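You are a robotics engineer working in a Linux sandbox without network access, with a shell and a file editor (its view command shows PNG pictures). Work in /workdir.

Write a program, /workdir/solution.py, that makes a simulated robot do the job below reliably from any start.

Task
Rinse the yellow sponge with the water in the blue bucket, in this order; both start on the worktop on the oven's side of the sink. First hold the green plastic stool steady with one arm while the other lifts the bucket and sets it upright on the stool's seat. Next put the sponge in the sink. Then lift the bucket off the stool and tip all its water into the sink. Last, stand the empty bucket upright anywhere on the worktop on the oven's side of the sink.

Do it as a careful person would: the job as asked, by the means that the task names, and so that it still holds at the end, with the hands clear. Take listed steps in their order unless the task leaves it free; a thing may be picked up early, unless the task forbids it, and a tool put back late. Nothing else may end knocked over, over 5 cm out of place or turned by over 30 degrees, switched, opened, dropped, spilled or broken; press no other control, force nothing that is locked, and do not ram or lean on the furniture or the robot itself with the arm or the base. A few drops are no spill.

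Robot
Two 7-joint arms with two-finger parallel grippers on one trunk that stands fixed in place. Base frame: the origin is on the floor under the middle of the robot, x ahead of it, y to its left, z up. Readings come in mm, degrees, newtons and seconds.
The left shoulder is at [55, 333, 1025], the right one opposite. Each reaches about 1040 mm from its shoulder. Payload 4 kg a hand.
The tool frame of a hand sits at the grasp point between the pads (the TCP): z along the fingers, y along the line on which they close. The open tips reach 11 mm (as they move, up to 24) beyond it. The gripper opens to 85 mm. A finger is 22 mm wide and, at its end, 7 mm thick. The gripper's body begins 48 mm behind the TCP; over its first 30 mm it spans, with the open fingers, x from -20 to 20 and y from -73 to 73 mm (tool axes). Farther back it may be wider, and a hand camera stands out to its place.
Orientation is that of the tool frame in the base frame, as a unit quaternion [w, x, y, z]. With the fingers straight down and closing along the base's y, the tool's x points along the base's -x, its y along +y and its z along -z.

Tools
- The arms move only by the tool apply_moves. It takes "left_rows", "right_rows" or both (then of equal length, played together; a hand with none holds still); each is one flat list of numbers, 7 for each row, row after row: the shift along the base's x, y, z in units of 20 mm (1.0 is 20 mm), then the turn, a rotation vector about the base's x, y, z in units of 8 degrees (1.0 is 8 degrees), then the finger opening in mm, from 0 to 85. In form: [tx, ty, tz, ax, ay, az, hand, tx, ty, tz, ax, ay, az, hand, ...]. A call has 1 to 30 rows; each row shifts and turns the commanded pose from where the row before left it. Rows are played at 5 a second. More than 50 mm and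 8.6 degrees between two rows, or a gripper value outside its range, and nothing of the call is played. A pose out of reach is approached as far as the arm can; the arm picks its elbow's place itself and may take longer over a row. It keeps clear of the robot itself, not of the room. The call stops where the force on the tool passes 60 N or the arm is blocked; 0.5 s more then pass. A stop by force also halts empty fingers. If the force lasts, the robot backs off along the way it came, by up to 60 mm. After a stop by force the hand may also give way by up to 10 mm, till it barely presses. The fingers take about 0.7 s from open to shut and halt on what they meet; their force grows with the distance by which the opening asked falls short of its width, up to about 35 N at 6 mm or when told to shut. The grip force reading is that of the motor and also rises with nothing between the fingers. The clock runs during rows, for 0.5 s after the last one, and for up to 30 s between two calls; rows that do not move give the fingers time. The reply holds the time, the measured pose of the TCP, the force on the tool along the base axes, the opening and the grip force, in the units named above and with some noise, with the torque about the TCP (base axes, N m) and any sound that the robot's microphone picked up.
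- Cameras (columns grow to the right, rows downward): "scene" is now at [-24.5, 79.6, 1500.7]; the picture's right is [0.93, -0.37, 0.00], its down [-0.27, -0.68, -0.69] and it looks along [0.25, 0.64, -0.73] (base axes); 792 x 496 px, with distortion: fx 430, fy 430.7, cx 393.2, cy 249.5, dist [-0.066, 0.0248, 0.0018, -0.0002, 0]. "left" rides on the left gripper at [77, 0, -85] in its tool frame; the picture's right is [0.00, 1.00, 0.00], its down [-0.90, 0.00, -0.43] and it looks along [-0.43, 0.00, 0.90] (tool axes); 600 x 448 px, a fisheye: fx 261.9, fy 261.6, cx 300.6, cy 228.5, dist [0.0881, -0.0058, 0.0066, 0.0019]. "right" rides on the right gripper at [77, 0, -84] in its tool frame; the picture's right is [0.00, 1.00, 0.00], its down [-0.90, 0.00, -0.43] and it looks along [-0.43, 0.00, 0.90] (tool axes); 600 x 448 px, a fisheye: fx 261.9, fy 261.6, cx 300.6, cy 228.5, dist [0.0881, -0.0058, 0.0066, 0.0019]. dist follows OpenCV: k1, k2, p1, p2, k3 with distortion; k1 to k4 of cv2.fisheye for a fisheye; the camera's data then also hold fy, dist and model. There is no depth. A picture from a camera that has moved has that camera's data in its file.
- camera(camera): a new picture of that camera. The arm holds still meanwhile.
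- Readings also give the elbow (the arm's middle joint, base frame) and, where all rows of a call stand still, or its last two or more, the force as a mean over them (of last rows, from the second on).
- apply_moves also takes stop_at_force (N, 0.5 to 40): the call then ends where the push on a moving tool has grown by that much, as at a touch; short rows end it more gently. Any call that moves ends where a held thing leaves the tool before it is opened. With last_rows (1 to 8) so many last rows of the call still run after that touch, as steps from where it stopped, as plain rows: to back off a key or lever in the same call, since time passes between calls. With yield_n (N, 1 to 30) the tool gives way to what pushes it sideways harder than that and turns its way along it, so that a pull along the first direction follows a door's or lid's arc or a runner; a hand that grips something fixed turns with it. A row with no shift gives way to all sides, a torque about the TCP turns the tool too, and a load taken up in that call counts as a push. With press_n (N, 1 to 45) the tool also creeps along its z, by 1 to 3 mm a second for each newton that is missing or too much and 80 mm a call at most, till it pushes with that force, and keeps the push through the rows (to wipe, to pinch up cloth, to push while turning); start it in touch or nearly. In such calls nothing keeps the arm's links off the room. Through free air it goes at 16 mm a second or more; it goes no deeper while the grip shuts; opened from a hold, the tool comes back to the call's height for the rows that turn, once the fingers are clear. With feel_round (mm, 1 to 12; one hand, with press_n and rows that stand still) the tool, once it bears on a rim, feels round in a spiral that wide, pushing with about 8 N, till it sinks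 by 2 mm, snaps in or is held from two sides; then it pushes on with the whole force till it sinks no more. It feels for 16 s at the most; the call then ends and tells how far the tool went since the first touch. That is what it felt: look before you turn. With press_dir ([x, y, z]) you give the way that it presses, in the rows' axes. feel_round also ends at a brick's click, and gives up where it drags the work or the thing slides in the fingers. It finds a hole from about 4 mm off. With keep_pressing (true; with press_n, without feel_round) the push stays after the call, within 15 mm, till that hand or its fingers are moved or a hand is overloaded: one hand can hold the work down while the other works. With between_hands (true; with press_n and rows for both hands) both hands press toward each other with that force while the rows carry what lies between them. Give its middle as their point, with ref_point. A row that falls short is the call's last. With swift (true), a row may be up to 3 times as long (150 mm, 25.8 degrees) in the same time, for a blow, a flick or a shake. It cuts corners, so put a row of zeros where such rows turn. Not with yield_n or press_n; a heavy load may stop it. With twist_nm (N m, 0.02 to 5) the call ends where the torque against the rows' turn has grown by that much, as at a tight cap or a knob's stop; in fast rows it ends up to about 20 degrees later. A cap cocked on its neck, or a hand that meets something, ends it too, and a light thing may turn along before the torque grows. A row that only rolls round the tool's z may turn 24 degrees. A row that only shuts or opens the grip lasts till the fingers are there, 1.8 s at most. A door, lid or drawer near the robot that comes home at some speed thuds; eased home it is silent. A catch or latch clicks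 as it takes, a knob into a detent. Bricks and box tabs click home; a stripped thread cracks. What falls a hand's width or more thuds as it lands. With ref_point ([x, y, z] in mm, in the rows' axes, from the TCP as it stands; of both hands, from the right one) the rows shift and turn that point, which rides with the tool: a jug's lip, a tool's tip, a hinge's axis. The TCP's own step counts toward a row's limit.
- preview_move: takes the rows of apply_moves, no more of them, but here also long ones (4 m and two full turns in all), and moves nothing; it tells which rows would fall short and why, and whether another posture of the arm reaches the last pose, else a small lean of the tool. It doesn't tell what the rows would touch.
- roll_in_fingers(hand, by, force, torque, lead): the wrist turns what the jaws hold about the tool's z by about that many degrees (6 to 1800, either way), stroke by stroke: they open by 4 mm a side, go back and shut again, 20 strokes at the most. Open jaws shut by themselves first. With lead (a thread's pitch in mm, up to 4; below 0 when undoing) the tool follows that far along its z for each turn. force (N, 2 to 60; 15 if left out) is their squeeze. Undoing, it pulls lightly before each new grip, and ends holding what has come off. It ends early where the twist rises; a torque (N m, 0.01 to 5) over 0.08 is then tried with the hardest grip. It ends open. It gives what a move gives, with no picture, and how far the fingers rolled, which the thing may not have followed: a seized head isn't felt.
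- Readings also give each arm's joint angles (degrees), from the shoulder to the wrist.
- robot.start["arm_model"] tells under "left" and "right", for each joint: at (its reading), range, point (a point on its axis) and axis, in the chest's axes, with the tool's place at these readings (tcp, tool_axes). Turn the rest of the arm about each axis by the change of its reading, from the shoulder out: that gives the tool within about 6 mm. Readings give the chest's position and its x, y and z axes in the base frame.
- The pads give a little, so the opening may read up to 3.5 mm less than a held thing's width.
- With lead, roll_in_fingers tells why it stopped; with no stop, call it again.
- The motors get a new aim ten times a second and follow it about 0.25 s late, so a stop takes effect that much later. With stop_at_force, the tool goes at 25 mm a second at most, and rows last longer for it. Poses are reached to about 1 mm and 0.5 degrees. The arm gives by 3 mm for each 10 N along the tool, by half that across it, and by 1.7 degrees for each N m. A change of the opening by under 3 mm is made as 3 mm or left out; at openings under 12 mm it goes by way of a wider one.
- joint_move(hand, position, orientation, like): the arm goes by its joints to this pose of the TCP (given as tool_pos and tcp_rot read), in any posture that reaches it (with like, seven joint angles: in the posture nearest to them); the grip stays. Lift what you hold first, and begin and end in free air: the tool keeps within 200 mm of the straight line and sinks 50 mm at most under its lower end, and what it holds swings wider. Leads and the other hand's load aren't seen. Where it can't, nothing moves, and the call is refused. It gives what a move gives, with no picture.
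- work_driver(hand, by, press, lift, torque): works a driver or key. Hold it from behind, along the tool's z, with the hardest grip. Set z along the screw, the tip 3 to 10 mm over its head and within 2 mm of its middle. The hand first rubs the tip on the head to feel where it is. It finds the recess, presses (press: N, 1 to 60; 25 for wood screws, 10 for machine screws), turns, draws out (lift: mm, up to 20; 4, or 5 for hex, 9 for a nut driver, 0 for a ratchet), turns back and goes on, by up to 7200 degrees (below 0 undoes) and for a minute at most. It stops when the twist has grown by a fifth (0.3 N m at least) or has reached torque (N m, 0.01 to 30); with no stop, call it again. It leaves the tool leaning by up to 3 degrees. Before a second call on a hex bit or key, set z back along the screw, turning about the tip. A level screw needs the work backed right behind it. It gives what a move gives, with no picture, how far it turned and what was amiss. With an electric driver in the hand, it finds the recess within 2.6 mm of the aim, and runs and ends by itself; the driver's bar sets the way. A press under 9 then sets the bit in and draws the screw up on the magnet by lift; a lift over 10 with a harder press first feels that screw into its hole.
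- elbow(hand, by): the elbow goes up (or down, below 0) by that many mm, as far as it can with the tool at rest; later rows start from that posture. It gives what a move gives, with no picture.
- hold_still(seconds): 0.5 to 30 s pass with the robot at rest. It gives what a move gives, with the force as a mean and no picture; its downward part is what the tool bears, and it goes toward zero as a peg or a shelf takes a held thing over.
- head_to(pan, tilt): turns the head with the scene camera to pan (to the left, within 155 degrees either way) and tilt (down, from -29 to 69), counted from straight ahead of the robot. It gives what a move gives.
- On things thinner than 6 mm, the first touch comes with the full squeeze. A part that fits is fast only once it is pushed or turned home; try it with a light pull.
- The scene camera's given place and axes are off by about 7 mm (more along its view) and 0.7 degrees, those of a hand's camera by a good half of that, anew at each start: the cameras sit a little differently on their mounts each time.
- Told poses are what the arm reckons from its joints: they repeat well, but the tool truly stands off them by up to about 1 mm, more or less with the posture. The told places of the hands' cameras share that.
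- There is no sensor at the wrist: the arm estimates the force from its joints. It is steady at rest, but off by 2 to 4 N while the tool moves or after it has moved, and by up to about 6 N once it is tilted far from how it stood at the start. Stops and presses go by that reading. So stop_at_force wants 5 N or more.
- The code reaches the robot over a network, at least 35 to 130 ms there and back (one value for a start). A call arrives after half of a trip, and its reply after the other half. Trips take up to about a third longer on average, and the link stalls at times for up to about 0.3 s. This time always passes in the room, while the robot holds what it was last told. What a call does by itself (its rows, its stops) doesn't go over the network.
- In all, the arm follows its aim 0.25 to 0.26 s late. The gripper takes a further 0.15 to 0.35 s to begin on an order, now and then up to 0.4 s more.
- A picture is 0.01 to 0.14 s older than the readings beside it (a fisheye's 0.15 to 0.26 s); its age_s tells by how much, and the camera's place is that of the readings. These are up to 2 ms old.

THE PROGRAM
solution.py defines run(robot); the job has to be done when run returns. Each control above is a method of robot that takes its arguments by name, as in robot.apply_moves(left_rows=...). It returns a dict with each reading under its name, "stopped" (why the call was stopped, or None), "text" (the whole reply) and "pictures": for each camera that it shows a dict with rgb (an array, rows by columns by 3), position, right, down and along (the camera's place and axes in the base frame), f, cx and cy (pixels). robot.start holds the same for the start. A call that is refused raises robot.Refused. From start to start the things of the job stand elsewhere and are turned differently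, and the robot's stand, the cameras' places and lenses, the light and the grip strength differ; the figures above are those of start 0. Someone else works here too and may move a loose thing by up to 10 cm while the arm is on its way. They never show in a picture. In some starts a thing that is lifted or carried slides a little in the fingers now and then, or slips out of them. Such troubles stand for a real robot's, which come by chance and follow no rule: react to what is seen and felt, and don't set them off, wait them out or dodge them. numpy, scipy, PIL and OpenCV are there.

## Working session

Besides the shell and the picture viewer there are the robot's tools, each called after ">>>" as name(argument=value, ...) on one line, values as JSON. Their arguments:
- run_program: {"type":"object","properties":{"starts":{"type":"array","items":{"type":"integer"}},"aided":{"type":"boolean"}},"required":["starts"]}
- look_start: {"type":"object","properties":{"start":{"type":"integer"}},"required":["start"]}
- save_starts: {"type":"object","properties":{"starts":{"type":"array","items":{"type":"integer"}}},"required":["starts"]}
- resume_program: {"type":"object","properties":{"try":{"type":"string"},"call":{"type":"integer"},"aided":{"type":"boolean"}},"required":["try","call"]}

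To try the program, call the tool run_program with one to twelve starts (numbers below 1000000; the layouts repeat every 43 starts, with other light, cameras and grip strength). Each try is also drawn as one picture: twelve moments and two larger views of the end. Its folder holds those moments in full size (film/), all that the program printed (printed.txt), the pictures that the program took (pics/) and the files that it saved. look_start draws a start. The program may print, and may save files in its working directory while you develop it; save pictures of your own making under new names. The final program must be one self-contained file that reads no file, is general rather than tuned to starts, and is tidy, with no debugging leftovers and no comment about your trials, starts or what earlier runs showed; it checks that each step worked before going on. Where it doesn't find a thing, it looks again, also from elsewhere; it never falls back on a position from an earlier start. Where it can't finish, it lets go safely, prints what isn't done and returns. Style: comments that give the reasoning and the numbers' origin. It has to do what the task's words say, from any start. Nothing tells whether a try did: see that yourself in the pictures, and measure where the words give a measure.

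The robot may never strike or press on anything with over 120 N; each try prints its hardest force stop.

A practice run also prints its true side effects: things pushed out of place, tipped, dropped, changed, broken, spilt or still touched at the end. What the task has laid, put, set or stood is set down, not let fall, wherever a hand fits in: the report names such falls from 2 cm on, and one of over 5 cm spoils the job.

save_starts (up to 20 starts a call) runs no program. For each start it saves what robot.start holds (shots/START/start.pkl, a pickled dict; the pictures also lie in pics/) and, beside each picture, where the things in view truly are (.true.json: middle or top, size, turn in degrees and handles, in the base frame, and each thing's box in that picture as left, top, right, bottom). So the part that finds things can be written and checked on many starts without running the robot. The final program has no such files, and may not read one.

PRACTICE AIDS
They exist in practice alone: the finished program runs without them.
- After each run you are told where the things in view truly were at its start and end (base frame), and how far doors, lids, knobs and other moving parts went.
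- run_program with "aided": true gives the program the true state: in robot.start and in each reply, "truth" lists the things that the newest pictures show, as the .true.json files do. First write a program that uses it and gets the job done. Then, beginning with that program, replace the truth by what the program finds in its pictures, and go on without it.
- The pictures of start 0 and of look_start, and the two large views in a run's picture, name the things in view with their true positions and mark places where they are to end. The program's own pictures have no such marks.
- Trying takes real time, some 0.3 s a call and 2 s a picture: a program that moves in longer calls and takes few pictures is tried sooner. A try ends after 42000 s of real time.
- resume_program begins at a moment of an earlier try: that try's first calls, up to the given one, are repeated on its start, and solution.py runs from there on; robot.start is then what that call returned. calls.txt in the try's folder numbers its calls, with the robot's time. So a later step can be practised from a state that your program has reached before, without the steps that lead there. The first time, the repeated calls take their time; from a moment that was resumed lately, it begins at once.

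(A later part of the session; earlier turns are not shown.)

View /workdir/v/sp.png

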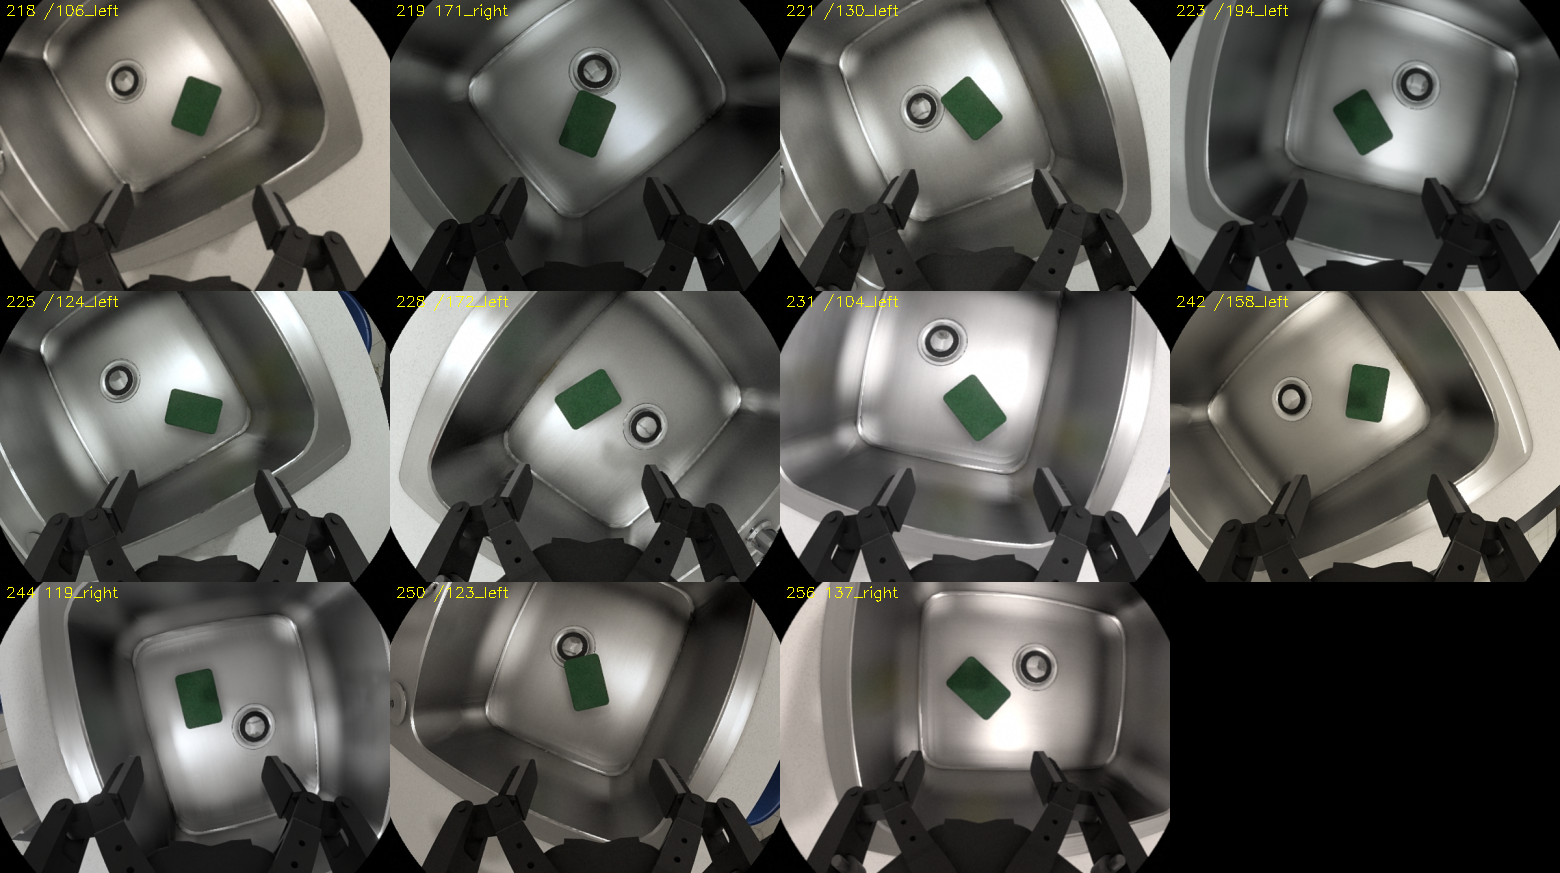

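```bash
cd /workdir && cmp solution.py v/final_ctx10a.py && echo same; wc -l solution.py src/*.py; ls runs | tail -15
```

```text
same
  2213 solution.py
   220 src/10_arms.py
   251 src/20_room.py
   172 src/30_search.py
   507 src/40_plans.py
   161 src/50_body.py
   356 src/60_sight.py
   145 src/65_eyes.py
   401 src/70_job.py
  4426 total
033_start194
033_start195
033_start202
034_start218
034_start219
034_start221
034_start223
034_start225
034_start228
034_start231
034_start236
034_start242
034_start244
034_start250
034_start256
```

```bash
cd /workdir && d=$(ls -d runs/034_start236*); ls -R $d | head -80; cat $d/printed.txt; tail -20 $d/calls.txt | cut -c1-300
```

```text
runs/034_start236:
pics
printed.txt
solution.py

runs/034_start236/pics:
000_left.json
000_left.png
000_right.json
000_right.png
000_scene.json
000_scene.png
004_left.json
004_left.png
011_left.json
011_left.png
026_left.json
026_left.png
038_left.json
038_left.png
Hitch: a move was stopped (left hand): the held thing left the tool; the commanded pose is now the measured one.tail: cannot open 'runs/034_start236/calls.txt' for reading: No such file or directory
```

```bash
cd /workdir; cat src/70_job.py
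```

```text
# ----------------------------------------------------------------------------
# The job. Every step begins by looking, so that it can be tried again from
# whatever state a hitch has left.
# ----------------------------------------------------------------------------
def best_of(options, what):
    """The first of the options, which come best first."""
    for option in options:
        return option
    raise Hitch(f"no way was found to {what}")


class Job:
    TRIES = 6
    GUARD = 14      # N: well over the 6 N by which the force estimate may stray
    SLID = 12       # mm of slide in the jaws up to which the bucket still lands as planned
    NUDGE = 25      # mm by which a stroke may be shifted without planning anew; it has up to 40 of room

    def __init__(self, robot):
        self.body = Body(robot)
        self.scene, self.eyes = self.body.scene, Eyes(self.body)
        self.ways_out = {}      # for an arm at a thing: its stroke, the stages that lead away, the opening
        self.carried = None     # the arm and the grip that hold the bucket
        self.doubted = {}       # the measured places of things that the last look did not bear out
        self.stool_home = None  # where the stool stood, if it had to be drawn aside
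        self.regrips = 0        # how often the bucket was set down again because it slid
        self.relayed = self.poured = False

    def work(self):
        steps = [("find the sink", self.eyes.survey),
                 ("set the bucket on the held stool", self.bucket_to_stool),
                 ("put the sponge in the sink", self.sponge_to_sink),
                 ("tip the water into the sink and stand the bucket on the worktop", self.empty_bucket),
                 ("leave the stool where it stood", self.stool_back)]
        for index, (_, step) in enumerate(steps):
            if not self.persist(step):
                print("Not done: " + "; ".join(text for text, _ in steps[index:]) + ".")
                return
        print("Done.")

    def persist(self, step):
        """Try a step till it works, with the hands free after each try; tells whether it did."""
        vain_searches = 0
        for _ in range(self.TRIES):
            try:
                step()
                return True
            except (Hitch, self.body.robot.Refused) as hitch:
                print(f"Hitch: {hitch}.")
                vain_searches += isinstance(hitch, Unseen)
            if not any(self.let_go() for _ in range(2)) or vain_searches == 2:
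                break
        return False

    # --- Going to things and leaving them ---
    def approach(self, arm, stroke, name, opening):
        """Go to the start of a stroke and look again; gives the stroke fitted to where the thing is now."""
        space, view = Mover(self.scene, arm, 85).swept(stroke.q), None
        if other_arm(arm) not in self.ways_out:
            self.body.make_way(other_arm(arm), space)
        self.body.grip(arm, opening)
        if not self.body.travel_empty(arm, stroke.q[0]):
            raise Hitch(f"no route leads to the {name}")
        if name == "stool":     # this hand would see it only from the side, so the other one looks from above
            view = self.eyes.look_closely(name, self.eyes.targets(name)[0], [other_arm(arm)], reserved=space)
        before, now = getattr(self.scene, name), self.eyes.recheck(name, view or self.eyes.take(arm.name))
        fitted = now and stroke._replace(p=now.to_base(before.to_local(stroke.p)),
                                         R=rot_z(now.yaw - before.yaw) @ stroke.R)
        if now and length(fitted.p[1] - stroke.p[1]) < self.NUDGE and abs(now.yaw - before.yaw) < 12 * DEG:
            if name != "stool":     # two looks at the stool differ by about as much as either is off
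                stroke = fitted
                self.body.reach(arm, stroke, 0)
        elif name not in self.doubted or self.doubted[name].gap(before) > 15:
            # Two measurements that agree count for more than this partial view.
            self.doubted[name] = before
            if now and now.gap(before) < 150:
                self.scene.put(name, now, self.scene.height(name))
            raise Hitch(f"the {name} does not show where it was")
        self.ways_out[arm] = stroke, [0], opening
        return stroke

    def withdraw(self, arm):
        stroke, stages, opening = self.ways_out.pop(arm)
        self.body.grip(arm, opening)
        for stage in stages:
            self.body.reach(arm, stroke, stage)
        self.body.grip(arm, 85)

    def let_go(self):
        """Stand the bucket down if it is still in the hand, then take both hands away; tells whether that worked."""
        try:
            if self.carried and self.holds_bucket():
                self.stand_bucket_somewhere()
            for arm in list(self.ways_out)[::-1]:
                self.withdraw(arm)
            for arm in ARMS.values():
                self.body.grip(arm, 85)
        except (Hitch, self.body.robot.Refused) as hitch:
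            print(f"Hitch in letting go: {hitch}.")
            return False
        return True

    # --- The bucket ---
    def holds_bucket(self):
        """The pinched wall reads 6 mm or more. If it has gone, it is taken to stand where it was let fall."""
        arm, grip = self.carried
        self.body.weight(arm)
        if self.body.width(arm) > 2.5:
            return True
        p, R = self.body.pose(arm)
        self.carried, self.scene.bucket = None, grip.standing(p, R)
        self.ways_out[arm] = Stroke(0, 0, [self.scene.q[arm.name]], [p + 30 * UP], [R]), [], 85
        return False

    def check_hold(self):
        if not self.holds_bucket():
            raise Hitch("the bucket slipped out")

    def pinch_wall(self, arm):
        """The wall reads 7 to 12 mm. Jaws that halt wider are on the bail's wire too, which is firm enough
        up to 25 mm, or they have snagged with a pad off the wall; a little higher up, they shut properly."""
        if self.body.grip(arm, 0) > 13:
            self.body.grip(arm, 36)
            self.body.shift(arm, 3 * UP)
        if not 2.5 < self.body.grip(arm, 0) < 30:
            raise Hitch("the jaws are not on the bucket's wall")

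    def lift_bucket(self, chain):
        arm, body = chain.arm, self.body
        stroke = self.approach(arm, chain.strokes[0], "bucket", 60)
        if not body.reach(arm, stroke, 1, guard=self.GUARD) and length(body.pose(arm)[0] - stroke.p[1]) > 5:
            raise Hitch("the fingers met the bucket's rim")
        self.pinch_wall(arm)
        del self.ways_out[arm]
        self.carried = arm, chain.grip
        free = all(body.reach(arm, stroke, stage) for stage in (2, 3, 4))
        if not (self.holds_bucket() and free):
            raise Hitch("the bucket did not come up")
        if self.regrips < 2:
            # Sagging in a firm grip, the foot hangs 15 mm lower than it left the ground. If it touches
            # well above that, the wall is sliding out of the jaws, and it is safer to take it anew.
            loose = self.feel_ground(stroke, 25) > 30
            body.reach(arm, stroke, 4)
            if loose:
                self.regrips += 1
                raise Hitch("the bucket slides in the jaws")

    def feel_ground(self, stroke, lowest):
        """Lower the hanging bucket till its foot touches; gives the hand's height over that planned for the touch.

        The force estimate may also stop it in free air, so an early touch is felt a second time.
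        """
        arm, body = self.carried[0], self.body
        for _ in range(2):
            free = body.reach(arm, stroke, 3, lowest * UP, guard=7)
            height = body.pose(arm)[0][2] - stroke.p[3][2]
            if free or height < self.SLID:
                break
        return height

    def roll_pressed(self, stroke):
        """A full bucket that has slid hangs steeper, with its foot right under the hand, where it would jam.

        So the foot is kept pressed on its place while the hand draws back. When the hand has sunk
        by 25 mm, the line to the foot leans by over 20 degrees, and from there on the foot gives way.
        """
        arm, body = self.carried[0], self.body
        self.check_hold()
        p, R = body.pose(arm)
        whole_way = row_for((stroke.p[1] - p) * [1, 1, 0], stroke.R[1] @ R.T)
        for _ in range(5):
            if body.rows(arm, [whole_way / 60] * 12, press_n=12, press_dir=[0, 0, -1])["stopped"]:
                self.check_hold()
            if p[2] - body.pose(arm)[0][2] > 25:
                return

    def set_bucket_down(self, stroke, z, route=None):
        """Put the far edge of its foot down and roll it upright, by feel: it may have slid in the jaws."""
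        (arm, grip), body = self.carried, self.body
        if not body.travel(grip.carrier(self.scene, arm), stroke.q[-1], route):
            raise Hitch("no route leads to the bucket's place")
        self.check_hold()
        slide = np.clip(self.feel_ground(stroke, -12), 0, 35)
        steep = slide >= self.SLID and not self.poured
        if steep or not body.reach(arm, stroke, 2, (slide + min(slide, 24)) * UP, guard=18):    # a flatter arc
            self.roll_pressed(stroke)
        for jams in range(8):       # each try takes the hand about 10 mm further back
            if body.reach(arm, stroke, 1, (slide + 3 * jams) * UP, guard=18):
                break
            self.check_hold()
        else:
            raise Hitch("the bucket jammed as it was rolled upright")
        for _ in range(5):      # till the hand sinks no more: then the whole foot bears
            height = body.pose(arm)[0][2]
            if body.reach(arm, stroke, 1, -8 * UP, guard=self.GUARD) or height - body.pose(arm)[0][2] < 3:
                break
        self.carried = None
        self.scene.put("bucket", grip.standing(*body.pose(arm)), z)
        self.ways_out[arm] = stroke, [0], 60
        self.withdraw(arm)

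    def stand_bucket_somewhere(self):
        """On the worktop or on the stool, whichever it hangs nearer to and the arm can get to as it holds it."""
        arm, grip = self.carried
        now, grounds = self.scene.q[arm.name], [(worktop_landings, WORKTOP_Z), (seat_landings, SEAT_Z)]
        for family, z in grounds[::1 if self.body.pose(arm)[0][2] > WORKTOP_Z else -1]:
            for stroke in sorted(family(self.scene, arm, grip, np.sign(now[5])),
                                 key=lambda stroke: 0.01 * sweep(stroke.q[-1], now) - stroke.score)[:4]:
                route = find_route(grip.carrier(self.scene, arm), now, stroke.q[-1])
                if route:
                    return self.set_bucket_down(stroke, z, route)
        raise Hitch("no place for the bucket is within reach")

    def confirm_bucket(self, z, where):
        self.eyes.measure("bucket")
        if self.scene.bucket_z != z:
            raise Hitch(f"the bucket does not stand on the {where}")

    # --- First: hold the stool, and set the bucket on it ---
    def take_leg(self, arm, stroke):
        stroke = self.approach(arm, stroke, "stool", 85)
        if not (self.body.reach(arm, stroke, 2, guard=self.GUARD) and 35 < self.body.grip(arm, 0) < 62):
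            raise Hitch("the jaws are not on the stool's leg")      # which is 51 mm wide there

    def hold_stool(self, hold):
        arm, body = hold.arm, self.body
        if not hold.pressing:
            return self.take_leg(arm, hold.stroke)
        stroke = self.approach(arm, hold.stroke, "stool", 0)
        if body.reach(arm, stroke, -1, guard=8) and body.reach(arm, stroke, -1, -20 * UP, guard=8):
            raise Hitch("the fingertips did not meet the seat")
        body.rows(arm, np.zeros((10, 6)), press_n=12, press_dir=[0, 0, -1], keep_pressing=True)
        if body.weight(arm) > -6:
            raise Hitch("the fingertips do not bear on the seat")

    def draw_stool(self, draw):
        """It slides at 2 N, but its feet may catch. Wherever it stops, the fingers leave the leg straight back."""
        arm, stroke = draw.arm, draw.stroke
        self.stool_home = self.stool_home or self.scene.stool
        self.take_leg(arm, stroke)
        any(self.body.reach(arm, stroke, 3, guard=20) for _ in range(3))
        p = self.body.pose(arm)[0]
        left_over = p - stroke.p[3]
        self.scene.stool = Place(*(self.scene.stool.origin + p - stroke.p[2])[:2], self.scene.stool.yaw)
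        self.ways_out[arm] = stroke._replace(p=stroke.p + left_over), [5], 85
        self.withdraw(arm)
        self.eyes.measure("stool")

    def relay_bucket(self):
        self.relayed = True
        self.eyes.measure("sponge")     # so as not to stand the bucket on it
        chain, routes = best_of(bucket_relays(self.scene), "bring the bucket within the other arm's reach")
        self.body.make_way(other_arm(chain.arm), chain_space(self.scene, chain, routes))
        self.lift_bucket(chain)
        self.set_bucket_down(chain.strokes[1], WORKTOP_Z, routes[0])
        self.confirm_bucket(WORKTOP_Z, "worktop")

    def workable_hold(self):
        """The best way to hold the stool. Only if there is no safe one, the stool or the bucket is moved first."""
        for attempt in range(4):
            holds = stool_holds(self.scene)
            if attempt == 3 or (holds and holds[0].ease > 0):
                break
            draw = next(easing_draws(self.scene), None)
            if draw:
                self.draw_stool(draw)
            elif holds or self.relayed:
                break
            else:
                self.relay_bucket()
        return best_of(holds, "hold the stool and bring the bucket")

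    def bucket_to_stool(self):
        self.eyes.measure("bucket")
        if self.scene.bucket_z == SEAT_Z:
            return
        self.eyes.measure("stool")
        hold = self.workable_hold()
        self.hold_stool(hold)
        chain, routes = next(routed(self.scene, [hold.chain]), None) or best_of(
            routed(self.scene, stool_chains(self.scene, hold.chain.arm)), "bring the bucket")
        self.lift_bucket(chain)
        self.set_bucket_down(chain.strokes[1], SEAT_Z, routes[0])
        self.withdraw(hold.arm)
        self.confirm_bucket(SEAT_Z, "stool")

    # --- Next: the sponge ---
    def drag_sponge(self):
        drag = best_of(sponge_drags(self.scene), "reach the sponge")
        arm, body = drag.arm, self.body
        stroke = self.approach(arm, drag.stroke, "sponge", 85)      # half-shut jaws would hide it
        self.ways_out[arm] = stroke, [0], DRAG_OPENING
        body.grip(arm, DRAG_OPENING)
        if not body.reach(arm, stroke, 1, guard=self.GUARD):        # the dent takes 5 N
            raise Hitch("the fingertips met something firmer than the sponge")
        self.ways_out[arm] = stroke, [3], DRAG_OPENING
        body.reach(arm, stroke, 2, (body.pose(arm)[0][2] - stroke.p[1][2]) * UP, guard=20)
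        self.scene.sponge = Place(*(self.scene.sponge.origin + stroke.p[2] - stroke.p[1])[:2], self.scene.sponge.yaw)
        self.withdraw(arm)
        self.eyes.measure("sponge")

    def sponge_to_sink(self):
        scene, body = self.scene, self.body
        self.eyes.measure("sponge")
        if scene.sponge_z == SINK_FLOOR_Z:
            return
        pour = best_of(pour_chains(scene), "pour")
        aim = stream_point(pour.grip, pour.strokes[1])
        for drags in range(4):
            chains = sponge_chains(scene, aim)
            if (chains and chains[0].score > 5) or drags == 3:
                break
            self.drag_sponge()
        chain, routes = best_of(routed(scene, chains, alone=True), "carry the sponge")
        arm, grip, landing = chain.arm, chain.grip, chain.strokes[1]
        body.make_way(other_arm(arm), chain_space(scene, chain, routes))
        pick = self.approach(arm, chain.strokes[0], "sponge", grip.OPENING)
        if not body.reach(arm, pick, 1, guard=self.GUARD):
            raise Hitch("the fingers met the sponge's top")
        body.grip(arm, grip.squeeze)
        in_hand = self.eyes.sponge_share(arm)
        body.reach(arm, pick, 2)
        # Left lying, it would shrink to a third in the hand's picture.
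        if self.eyes.sponge_share(arm) <= 0.5 * in_hand:
            raise Hitch("the sponge did not come up")
        self.ways_out[arm] = pick, [], grip.OPENING
        if not body.travel(grip.carrier(scene, arm), landing.q[0], routes[0]):
            body.reach(arm, pick, 1, guard=8)
            raise Hitch("no route leads to the sink")
        self.ways_out[arm] = landing, [1, 0], grip.OPENING
        if body.reach(arm, landing, 1, guard=self.GUARD):
            body.reach(arm, landing, 2, -3 * UP, guard=7)
        self.withdraw(arm)
        scene.put("sponge", Place(*landing.p[2][:2]), SINK_FLOOR_Z)
        self.eyes.measure("sponge")
        if scene.sponge_z != SINK_FLOOR_Z:
            raise Hitch("the sponge is not in the sink")

    # --- Then: tip the water over it, and stand the bucket on the worktop ---
    def tip_to(self, stroke, stage):
        """Go on to a stage of the pour and wait till the bucket gets no lighter; tells whether it got there.

        The wrist is near its strength: it may lag, and so stop the move, till some water has run.
        """
        arm, body = self.carried[0], self.body
        for _ in range(2):
            free, weights = body.swing(arm, stroke.q[stage]), [np.inf, body.weight(arm)]
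            while stage in POUR_WET and weights[-2] - weights[-1] > 0.15 and len(weights) < 20:
                weights.append(body.weight(arm, 2.5))
            if free:
                break
        return free

    def pour(self, stroke, route):
        (arm, grip), body = self.carried, self.body
        if not body.travel(grip.carrier(self.scene, arm), stroke.q[0], route):
            raise Hitch("no route leads to the sink")
        self.check_hold()
        widest = body.width(arm) + 6        # pried jaws widen by 0.5 mm for each degree that the bucket lags
        for stage in range(1, len(stroke.q)):
            if not (self.tip_to(stroke, stage) and body.width(arm) < widest):
                break
        else:
            self.poured = body.is_at(arm, stroke.p[-1], stroke.R[-1])
        for earlier in range(stage - 1, -1, -1):
            if earlier not in POUR_PROPPED:
                body.move_joints(arm, stroke.q[earlier])
        if not self.poured:
            raise Hitch("the bucket was not emptied")

    def empty_bucket(self):
        scene = self.scene
        self.eyes.measure("bucket")
        if not (self.poured and scene.bucket_z == WORKTOP_Z):
            chain, routes = best_of(routed(scene, pour_chains(scene, scene.sponge.origin), alone=True), "pour")
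            self.body.make_way(other_arm(chain.arm), chain_space(scene, chain, routes))
            self.lift_bucket(chain)
            self.pour(chain.strokes[1], routes[0])
            self.set_bucket_down(chain.strokes[2], WORKTOP_Z, routes[1])
            self.confirm_bucket(WORKTOP_Z, "worktop")

    def stool_back(self):
        """If it was drawn aside. With the errors of two looks, 25 mm and 12 degrees stay inside 50 and 30."""
        scene, home = self.scene, self.stool_home
        if home is None:
            return
        self.eyes.measure("stool")
        for attempt in range(4):
            askew = wrap(home.yaw - scene.stool.yaw, np.pi / 2)
            if scene.stool.gap(home) < 25 and abs(askew) < 12 * DEG:
                return
            if attempt == 3:
                raise Hitch("the stool is not back in its place")
            # Aim 8 mm further from the cupboards, which it may have touched.
            aim = Place(*(home.origin - 8 * scene.kitchen.axes[:, 1])[:2], scene.stool.yaw + askew)
            self.draw_stool(best_of(stool_draws(scene, aim), "put the stool back"))


def run(robot):
    Job(robot).work()
```

```bash
cd /workdir && cat src/50_body.py src/65_eyes.py
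```

```text
# ----------------------------------------------------------------------------
# Moving the robot.
# ----------------------------------------------------------------------------
class Hitch(Exception):
    """A step did not work."""


class Unseen(Hitch):
    """A thing was looked for from several places, in vain."""


def row_for(shift, turn):
    """A shift and a rotation matrix in the units of apply_moves."""
    return np.r_[shift / 20, Rotation.from_matrix(turn).as_rotvec() / (8 * DEG)]


class Body:
    """The robot's controls in terms of poses and postures; keeps the scene's arms up to date."""

    def __init__(self, robot):
        self.robot, self.readings = robot, {}
        self.scene = Scene({}, {name: 85 for name in ARMS})
        self._note(robot.start)

    def _note(self, reply):
        self.readings.update(reply)
        for name in ARMS:
            self.scene.q[name] = np.array(self.readings[name + "_joint angles"]) * DEG
        return reply

    def call(self, control, **arguments):
        return self._note(getattr(self.robot, control)(**arguments))

    def pose(self, arm):
        w, x, y, z = self.readings[arm.name + "_tcp_rot"]
        return np.array(self.readings[arm.name + "_tool_pos"]), Rotation.from_quat([x, y, z, w]).as_matrix()

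    def width(self, arm):
        return self.readings[arm.name + "_width"]

    def weight(self, arm, seconds=0.6):
        """What the hand bears, in N; below zero if it presses down."""
        return -self.call("hold_still", seconds=seconds)[arm.name + "_ft_force"][2]

    def rows(self, arm, rows, **options):
        flat = [float(value) for row in rows for value in (*row, self.scene.opening[arm.name])]
        return self.call("apply_moves", **{arm.name + "_rows": flat}, **options)

    def grip(self, arm, opening):
        """Open or shut the jaws; gives the width at which they come to rest."""
        if opening != self.scene.opening[arm.name]:
            self.scene.opening[arm.name] = opening
            self.rows(arm, np.zeros((3, 6)))
        return self.width(arm)

    # --- Straight moves ---
    def glide(self, arm, positions, axes, pace=1.0, guard=None):
        """Straight lines through tool poses, at pace times 75 mm or 15 degrees a second.

        Tells whether the way was free; a push that grows by guard newtons ends it.
        """
        p, R = self.pose(arm)
        rows, options = [], {"stop_at_force": guard} if guard else {}
        for next_p, next_R in zip(positions, axes):
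            step = row_for(next_p - p, next_R @ R.T)
            count = int(max(length(step[:3]) / 0.75, length(step[3:]) / 0.375) / pace) + 1
            rows += [step / count] * count
            p, R = next_p, next_R
        return not any(self.rows(arm, rows[k:k + 30], **options)["stopped"] for k in range(0, len(rows), 30))

    def shift(self, arm, by):
        p, R = self.pose(arm)
        self.glide(arm, [p + by], [R])

    def is_at(self, arm, p, R):
        """Within what the arm gives under the bucket or in a firm touch."""
        now_p, now_R = self.pose(arm)
        return length(now_p - p) < 15 and Rotation.from_matrix(now_R @ R.T).magnitude() < 6 * DEG

    def reach(self, arm, stroke, stage, shift=0.0, **options):
        """Glide to a stage of a stroke; tells whether the way was free.

        The robot picks the elbow's place itself and may run into a joint's end. Then the arm
        goes the rest of the way by its joints, in the planned posture.
        """
        p, R = stroke.p[stage] + shift, stroke.R[stage]
        for _ in range(2):
            if not self.glide(arm, [p], [R], **options):
                return False
            if self.is_at(arm, p, R):
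                return True
        q = arm.like(stroke.q[stage], p, R)
        if sweep(q, self.scene.q[arm.name]) < 900:
            self.move_joints(arm, q)
        if not self.is_at(arm, p, R):
            raise Hitch(f"the {arm.name} arm fell short")
        return True

    # --- Moves by the joints ---
    def swing(self, arm, q):
        """Tells whether the way was free."""
        p, R = arm.pose(q)
        try:
            return not self.call("joint_move", hand=arm.name, position=p.tolist(), like=(q / DEG).tolist(),
                                 orientation=np.roll(Rotation.from_matrix(R).as_quat(), 1).tolist())["stopped"]
        except self.robot.Refused:      # its own planner found no way, so the tool is led along this one
            return self.glide(arm, *arm.pose(np.linspace(self.scene.q[arm.name], q, 8)[1:]))

    def move_joints(self, arm, q):
        """Go straight to a posture; tells whether the robot settled close to it. If stopped, it backs off."""
        start = self.scene.q[arm.name]
        if sweep(start, q) > 5 and not self.swing(arm, q):
            stop, reason = self.scene.q[arm.name], self.readings["stopped"]
            self.swing(arm, between(min(1, 150 / max(sweep(start, stop), 1)), stop, start))
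            raise Hitch(f"a move was {reason}")
        elbows = arm.links(np.array([self.scene.q[arm.name], q]))[3]
        return length(elbows[0] - elbows[1]) < 30 and sweep(self.scene.q[arm.name], q) < 400

    def _legs(self, arm, start, goal):
        """Cut a way where joint_move would leave it: that allows 200 mm of bulge and 50 of sag."""
        way = arm.pose(np.linspace(start, goal, 15))[0]
        bulge = length(way - np.linspace(way[0], way[-1], 15)).max()
        if bulge < 140 and way[:, 2].min() > min(way[0, 2], way[-1, 2]) - 30:
            return [goal]
        middle = (start + goal) / 2
        return self._legs(arm, start, middle) + self._legs(arm, middle, goal)

    def travel(self, mover, goal, known=None):
        """Find a route to the posture and take it; tells whether it arrived.

        Where the robot settles on another elbow than asked, the rest of the way is checked anew.
        """
        arm = mover.arm
        for _ in range(5):
            path = find_route(mover, self.scene.q[arm.name], goal, NEEDS, known)
            if path is None:
                break
            stops = [q for a, b in zip(path, path[1:]) for q in self._legs(arm, a, b)]
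            while stops and self.move_joints(arm, stops[0]):
                del stops[0]
            if self.is_at(arm, *arm.pose(goal)) and sweep(self.scene.q[arm.name], goal) < 600:
                return True
            known = stops if len(stops) > 1 else None
        return False

    def travel_empty(self, arm, goal):
        return self.travel(Mover(self.scene, arm, self.scene.opening[arm.name]), goal)

    def make_way(self, arm, reserved=None):
        """Take an empty arm well clear of everything, and of the reserved spheres."""
        scene = replace(self.scene, reserved=reserved)
        if Mover(scene, arm, scene.opening[arm.name]).room(scene.q[arm.name]) < PLENTY + 5:
            any(self.travel_empty(arm, q) for q in resting_postures(scene, arm))

    def face(self, point):
        """Turn the head to a point; its camera sits about 1500 mm up, on the mast."""
        x, y, z = point - np.array([-50, 0, 1500])
        pan, tilt = np.arctan2(y, x) / DEG, np.arctan2(-z, np.hypot(x, y)) / DEG
        self.call("head_to", pan=float(np.clip(pan, -150, 150)), tilt=float(np.clip(tilt, -25, 68)))


# --- Keeping track of the things -------------------------------------------------
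class Eyes:
    """Takes pictures and writes what they show into the scene."""

    def __init__(self, body):
        self.body, self.scene = body, body.scene
        pictures = body.robot.start["pictures"]
        self.casts = {camera: colour_cast(picture["rgb"]) for camera, picture in pictures.items()}
        self.shapes = {name: kind.shapes[0] for name, kind in KINDS.items()}
        self.views = [self._view(camera, picture) for camera, picture in pictures.items()]

    def _view(self, camera, picture):
        return View(picture, self.casts[camera], self.scene.robot_spheres())

    def take(self, camera):
        self.body.call("hold_still", seconds=0.5)       # a picture is up to 0.26 s older than its place
        return self._view(camera, self.body.call("camera", camera=camera)["pictures"][camera])

    def survey(self):
        """Find the kitchen, turning the head further round if need be, and what else those pictures show."""
        pan = self.body.readings["head pan, tilt"][0]
        for further in (50, -50, 100, -100, None):
            kitchen, contrast, sink_contrast = find_kitchen(self.views)
            if contrast > 0.27 and sink_contrast > 0.15:        # the true place gives 0.3 and 0.2 or more
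                break
            if further is None:
                raise Unseen("the sink was not found")
            self.body.call("head_to", pan=float(np.clip(pan + further, -150, 150)), tilt=42)
            self.views.append(self.take("scene"))
        self.scene.kitchen = kitchen
        for name in ("bucket", "stool"):
            self.sight(name, self.views) or self.scan(name)

    def sharpen_kitchen(self, view):
        """The hands' cameras are nearer and better placed than the head's, so they have the last word."""
        self.views.append(view)
        kitchen, _, sink_contrast = refine_kitchen([v for v in self.views if v.on_hand], self.scene.kitchen)
        if sink_contrast > 0.2 and kitchen.gap(self.scene.kitchen) < 40:
            self.scene.kitchen = kitchen

    def grounds(self, name):
        """Where a thing can stand, as (height, test for places, points to look at); its last known ground first."""
        kitchen, stool = self.scene.kitchen, self.scene.stool
        if name == "stool":
            return [(0.0, lambda points: (length(points[:, :2]) < 1200) & (kitchen.to_local(points)[:, 1] < -300),
                     kitchen.to_base([[-300, -560, 0], [150, -560, 0], [-750, -650, 0]]))]
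        grounds = [(WORKTOP_Z, within(kitchen, (-900, -350), (-230, 320)), kitchen.to_base([[-480, 30, 0]]))]
        if name == "sponge":
            grounds.append((SINK_FLOOR_Z, within(kitchen, -SINK_HALF, SINK_HALF), [kitchen.origin]))
        elif stool:
            grounds.append((SEAT_Z, within(stool, -2 * SEAT_HALF, 2 * SEAT_HALF), [stool.origin]))
        return sorted(grounds, key=lambda ground: ground[0] != self.scene.height(name))

    def targets(self, name):
        """Points at the height of the thing's top: where it was last seen, then where else it may be."""
        top, known = self.shapes[name].height, getattr(self.scene, name)
        others = [point + (z + top) * UP for z, _, points in self.grounds(name) for point in points]
        return ([known.origin + (self.scene.height(name) + top) * UP] if known else []) + others

    def sight(self, name, views):
        """Note a thing's place from the nearest view that surely shows it; tells whether there was one."""
        kind, known = KINDS[name], getattr(self.scene, name)
        for z, allowed, _ in self.grounds(name):
            fits = [fit for view in views if (fit := sure_fit(view, kind, z, allowed, known))]
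            if fits:
                fit = min(fits, key=lambda fit: length(fit.view.position - fit.place.origin - z * UP))
                self.scene.put(name, like_turned(fit.place, known, kind.period), z)
                self.shapes[name] = fit.shape
                self.scene.sponge_size = self.shapes["sponge"].box
                return True
        return False

    def scan(self, name):
        """Look for a thing with the head."""
        for target in self.targets(name):
            self.body.face(target)
            if self.sight(name, [self.take("scene")]):
                return True
        return False

    def look_closely(self, name, target, arms, earlier=(), reserved=None):
        """A picture of the target from above by one of these arms, from another side than the earlier ones."""
        for arm in arms:
            for q in viewpoints(replace(self.scene, reserved=reserved), arm, name, target, earlier)[:6]:
                if self.body.travel_empty(arm, q):
                    return self.take(arm.name)
        return None

    def measure(self, name):
        """Find a thing and measure its place from close by; of the bucket, also the way its bail lies."""
        views, spouts, lost = [], [], 0
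        if getattr(self.scene, name) is None:
            self.scan(name)
        for look in range(7):
            targets = self.targets(name)
            target = targets[max(lost - 1, 0) % len(targets)]
            view = self.look_closely(name, target, nearest_arms(target)[::-1 if look == 3 else 1], views)
            views += [view] if view else []
            if not (view and self.sight(name, [view])):
                if spouts:      # the place is measured; this view was only to settle the heading
                    return
                lost = 0 if self.scan(name) else lost + 1
                continue
            found = self.targets(name)[0]
            if length(found - target) > 130:        # it lay at the picture's edge, where the errors are larger
                continue
            if self.scene.height(name) == WORKTOP_Z:
                self.sharpen_kitchen(view)
                # Where it stands, and 40 mm round it, nothing else does.
                edge = self.scene.kitchen.to_local(found)[0] - min(self.shapes[name].size, BASE_RADIUS) - 40
                self.scene.bare_from = min(self.scene.bare_from, edge)
            if name != "bucket":
                return
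            spouts.append(spout_evidence(view, found - BUCKET_HEIGHT * UP))
            heading, lead = likeliest_heading(sum(spouts))
            self.scene.bucket = Place(*found[:2], heading)
            if lead > 2.5 or len(spouts) == 3:      # a spout in plain view leads by 3.5 or more
                return
        if not spouts:
            raise Unseen(f"the {name} was not found")

    def recheck(self, name, view):
        """The thing's place in a view taken just before the hand takes hold, or None.

        That close only a part of it shows, which is enough to tell whether it has moved.
        """
        kind, known = KINDS[name], getattr(self.scene, name)
        z, allowed, _ = self.grounds(name)[0]
        fit = find_standing(view, kind, self.shapes[name], z, allowed, known)
        if fit is None or fit.seen < 0.4 * kind.sure_edge or fit.stray > 0.3:
            return None
        return like_turned(fit.place, known, kind.period)

    def sponge_share(self, arm):
        """How much of the hand's picture the sponge fills."""
        return np.mean(KINDS["sponge"].colour(self.take(arm.name)) > 0)


def like_turned(place, known, period):
    """Of the headings in which a thing looks the same, take that nearest to the known one."""
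    if known is None:
        return place
    return Place(*place.origin[:2], known.yaw + (wrap(place.yaw - known.yaw, period) if period else 0))
```

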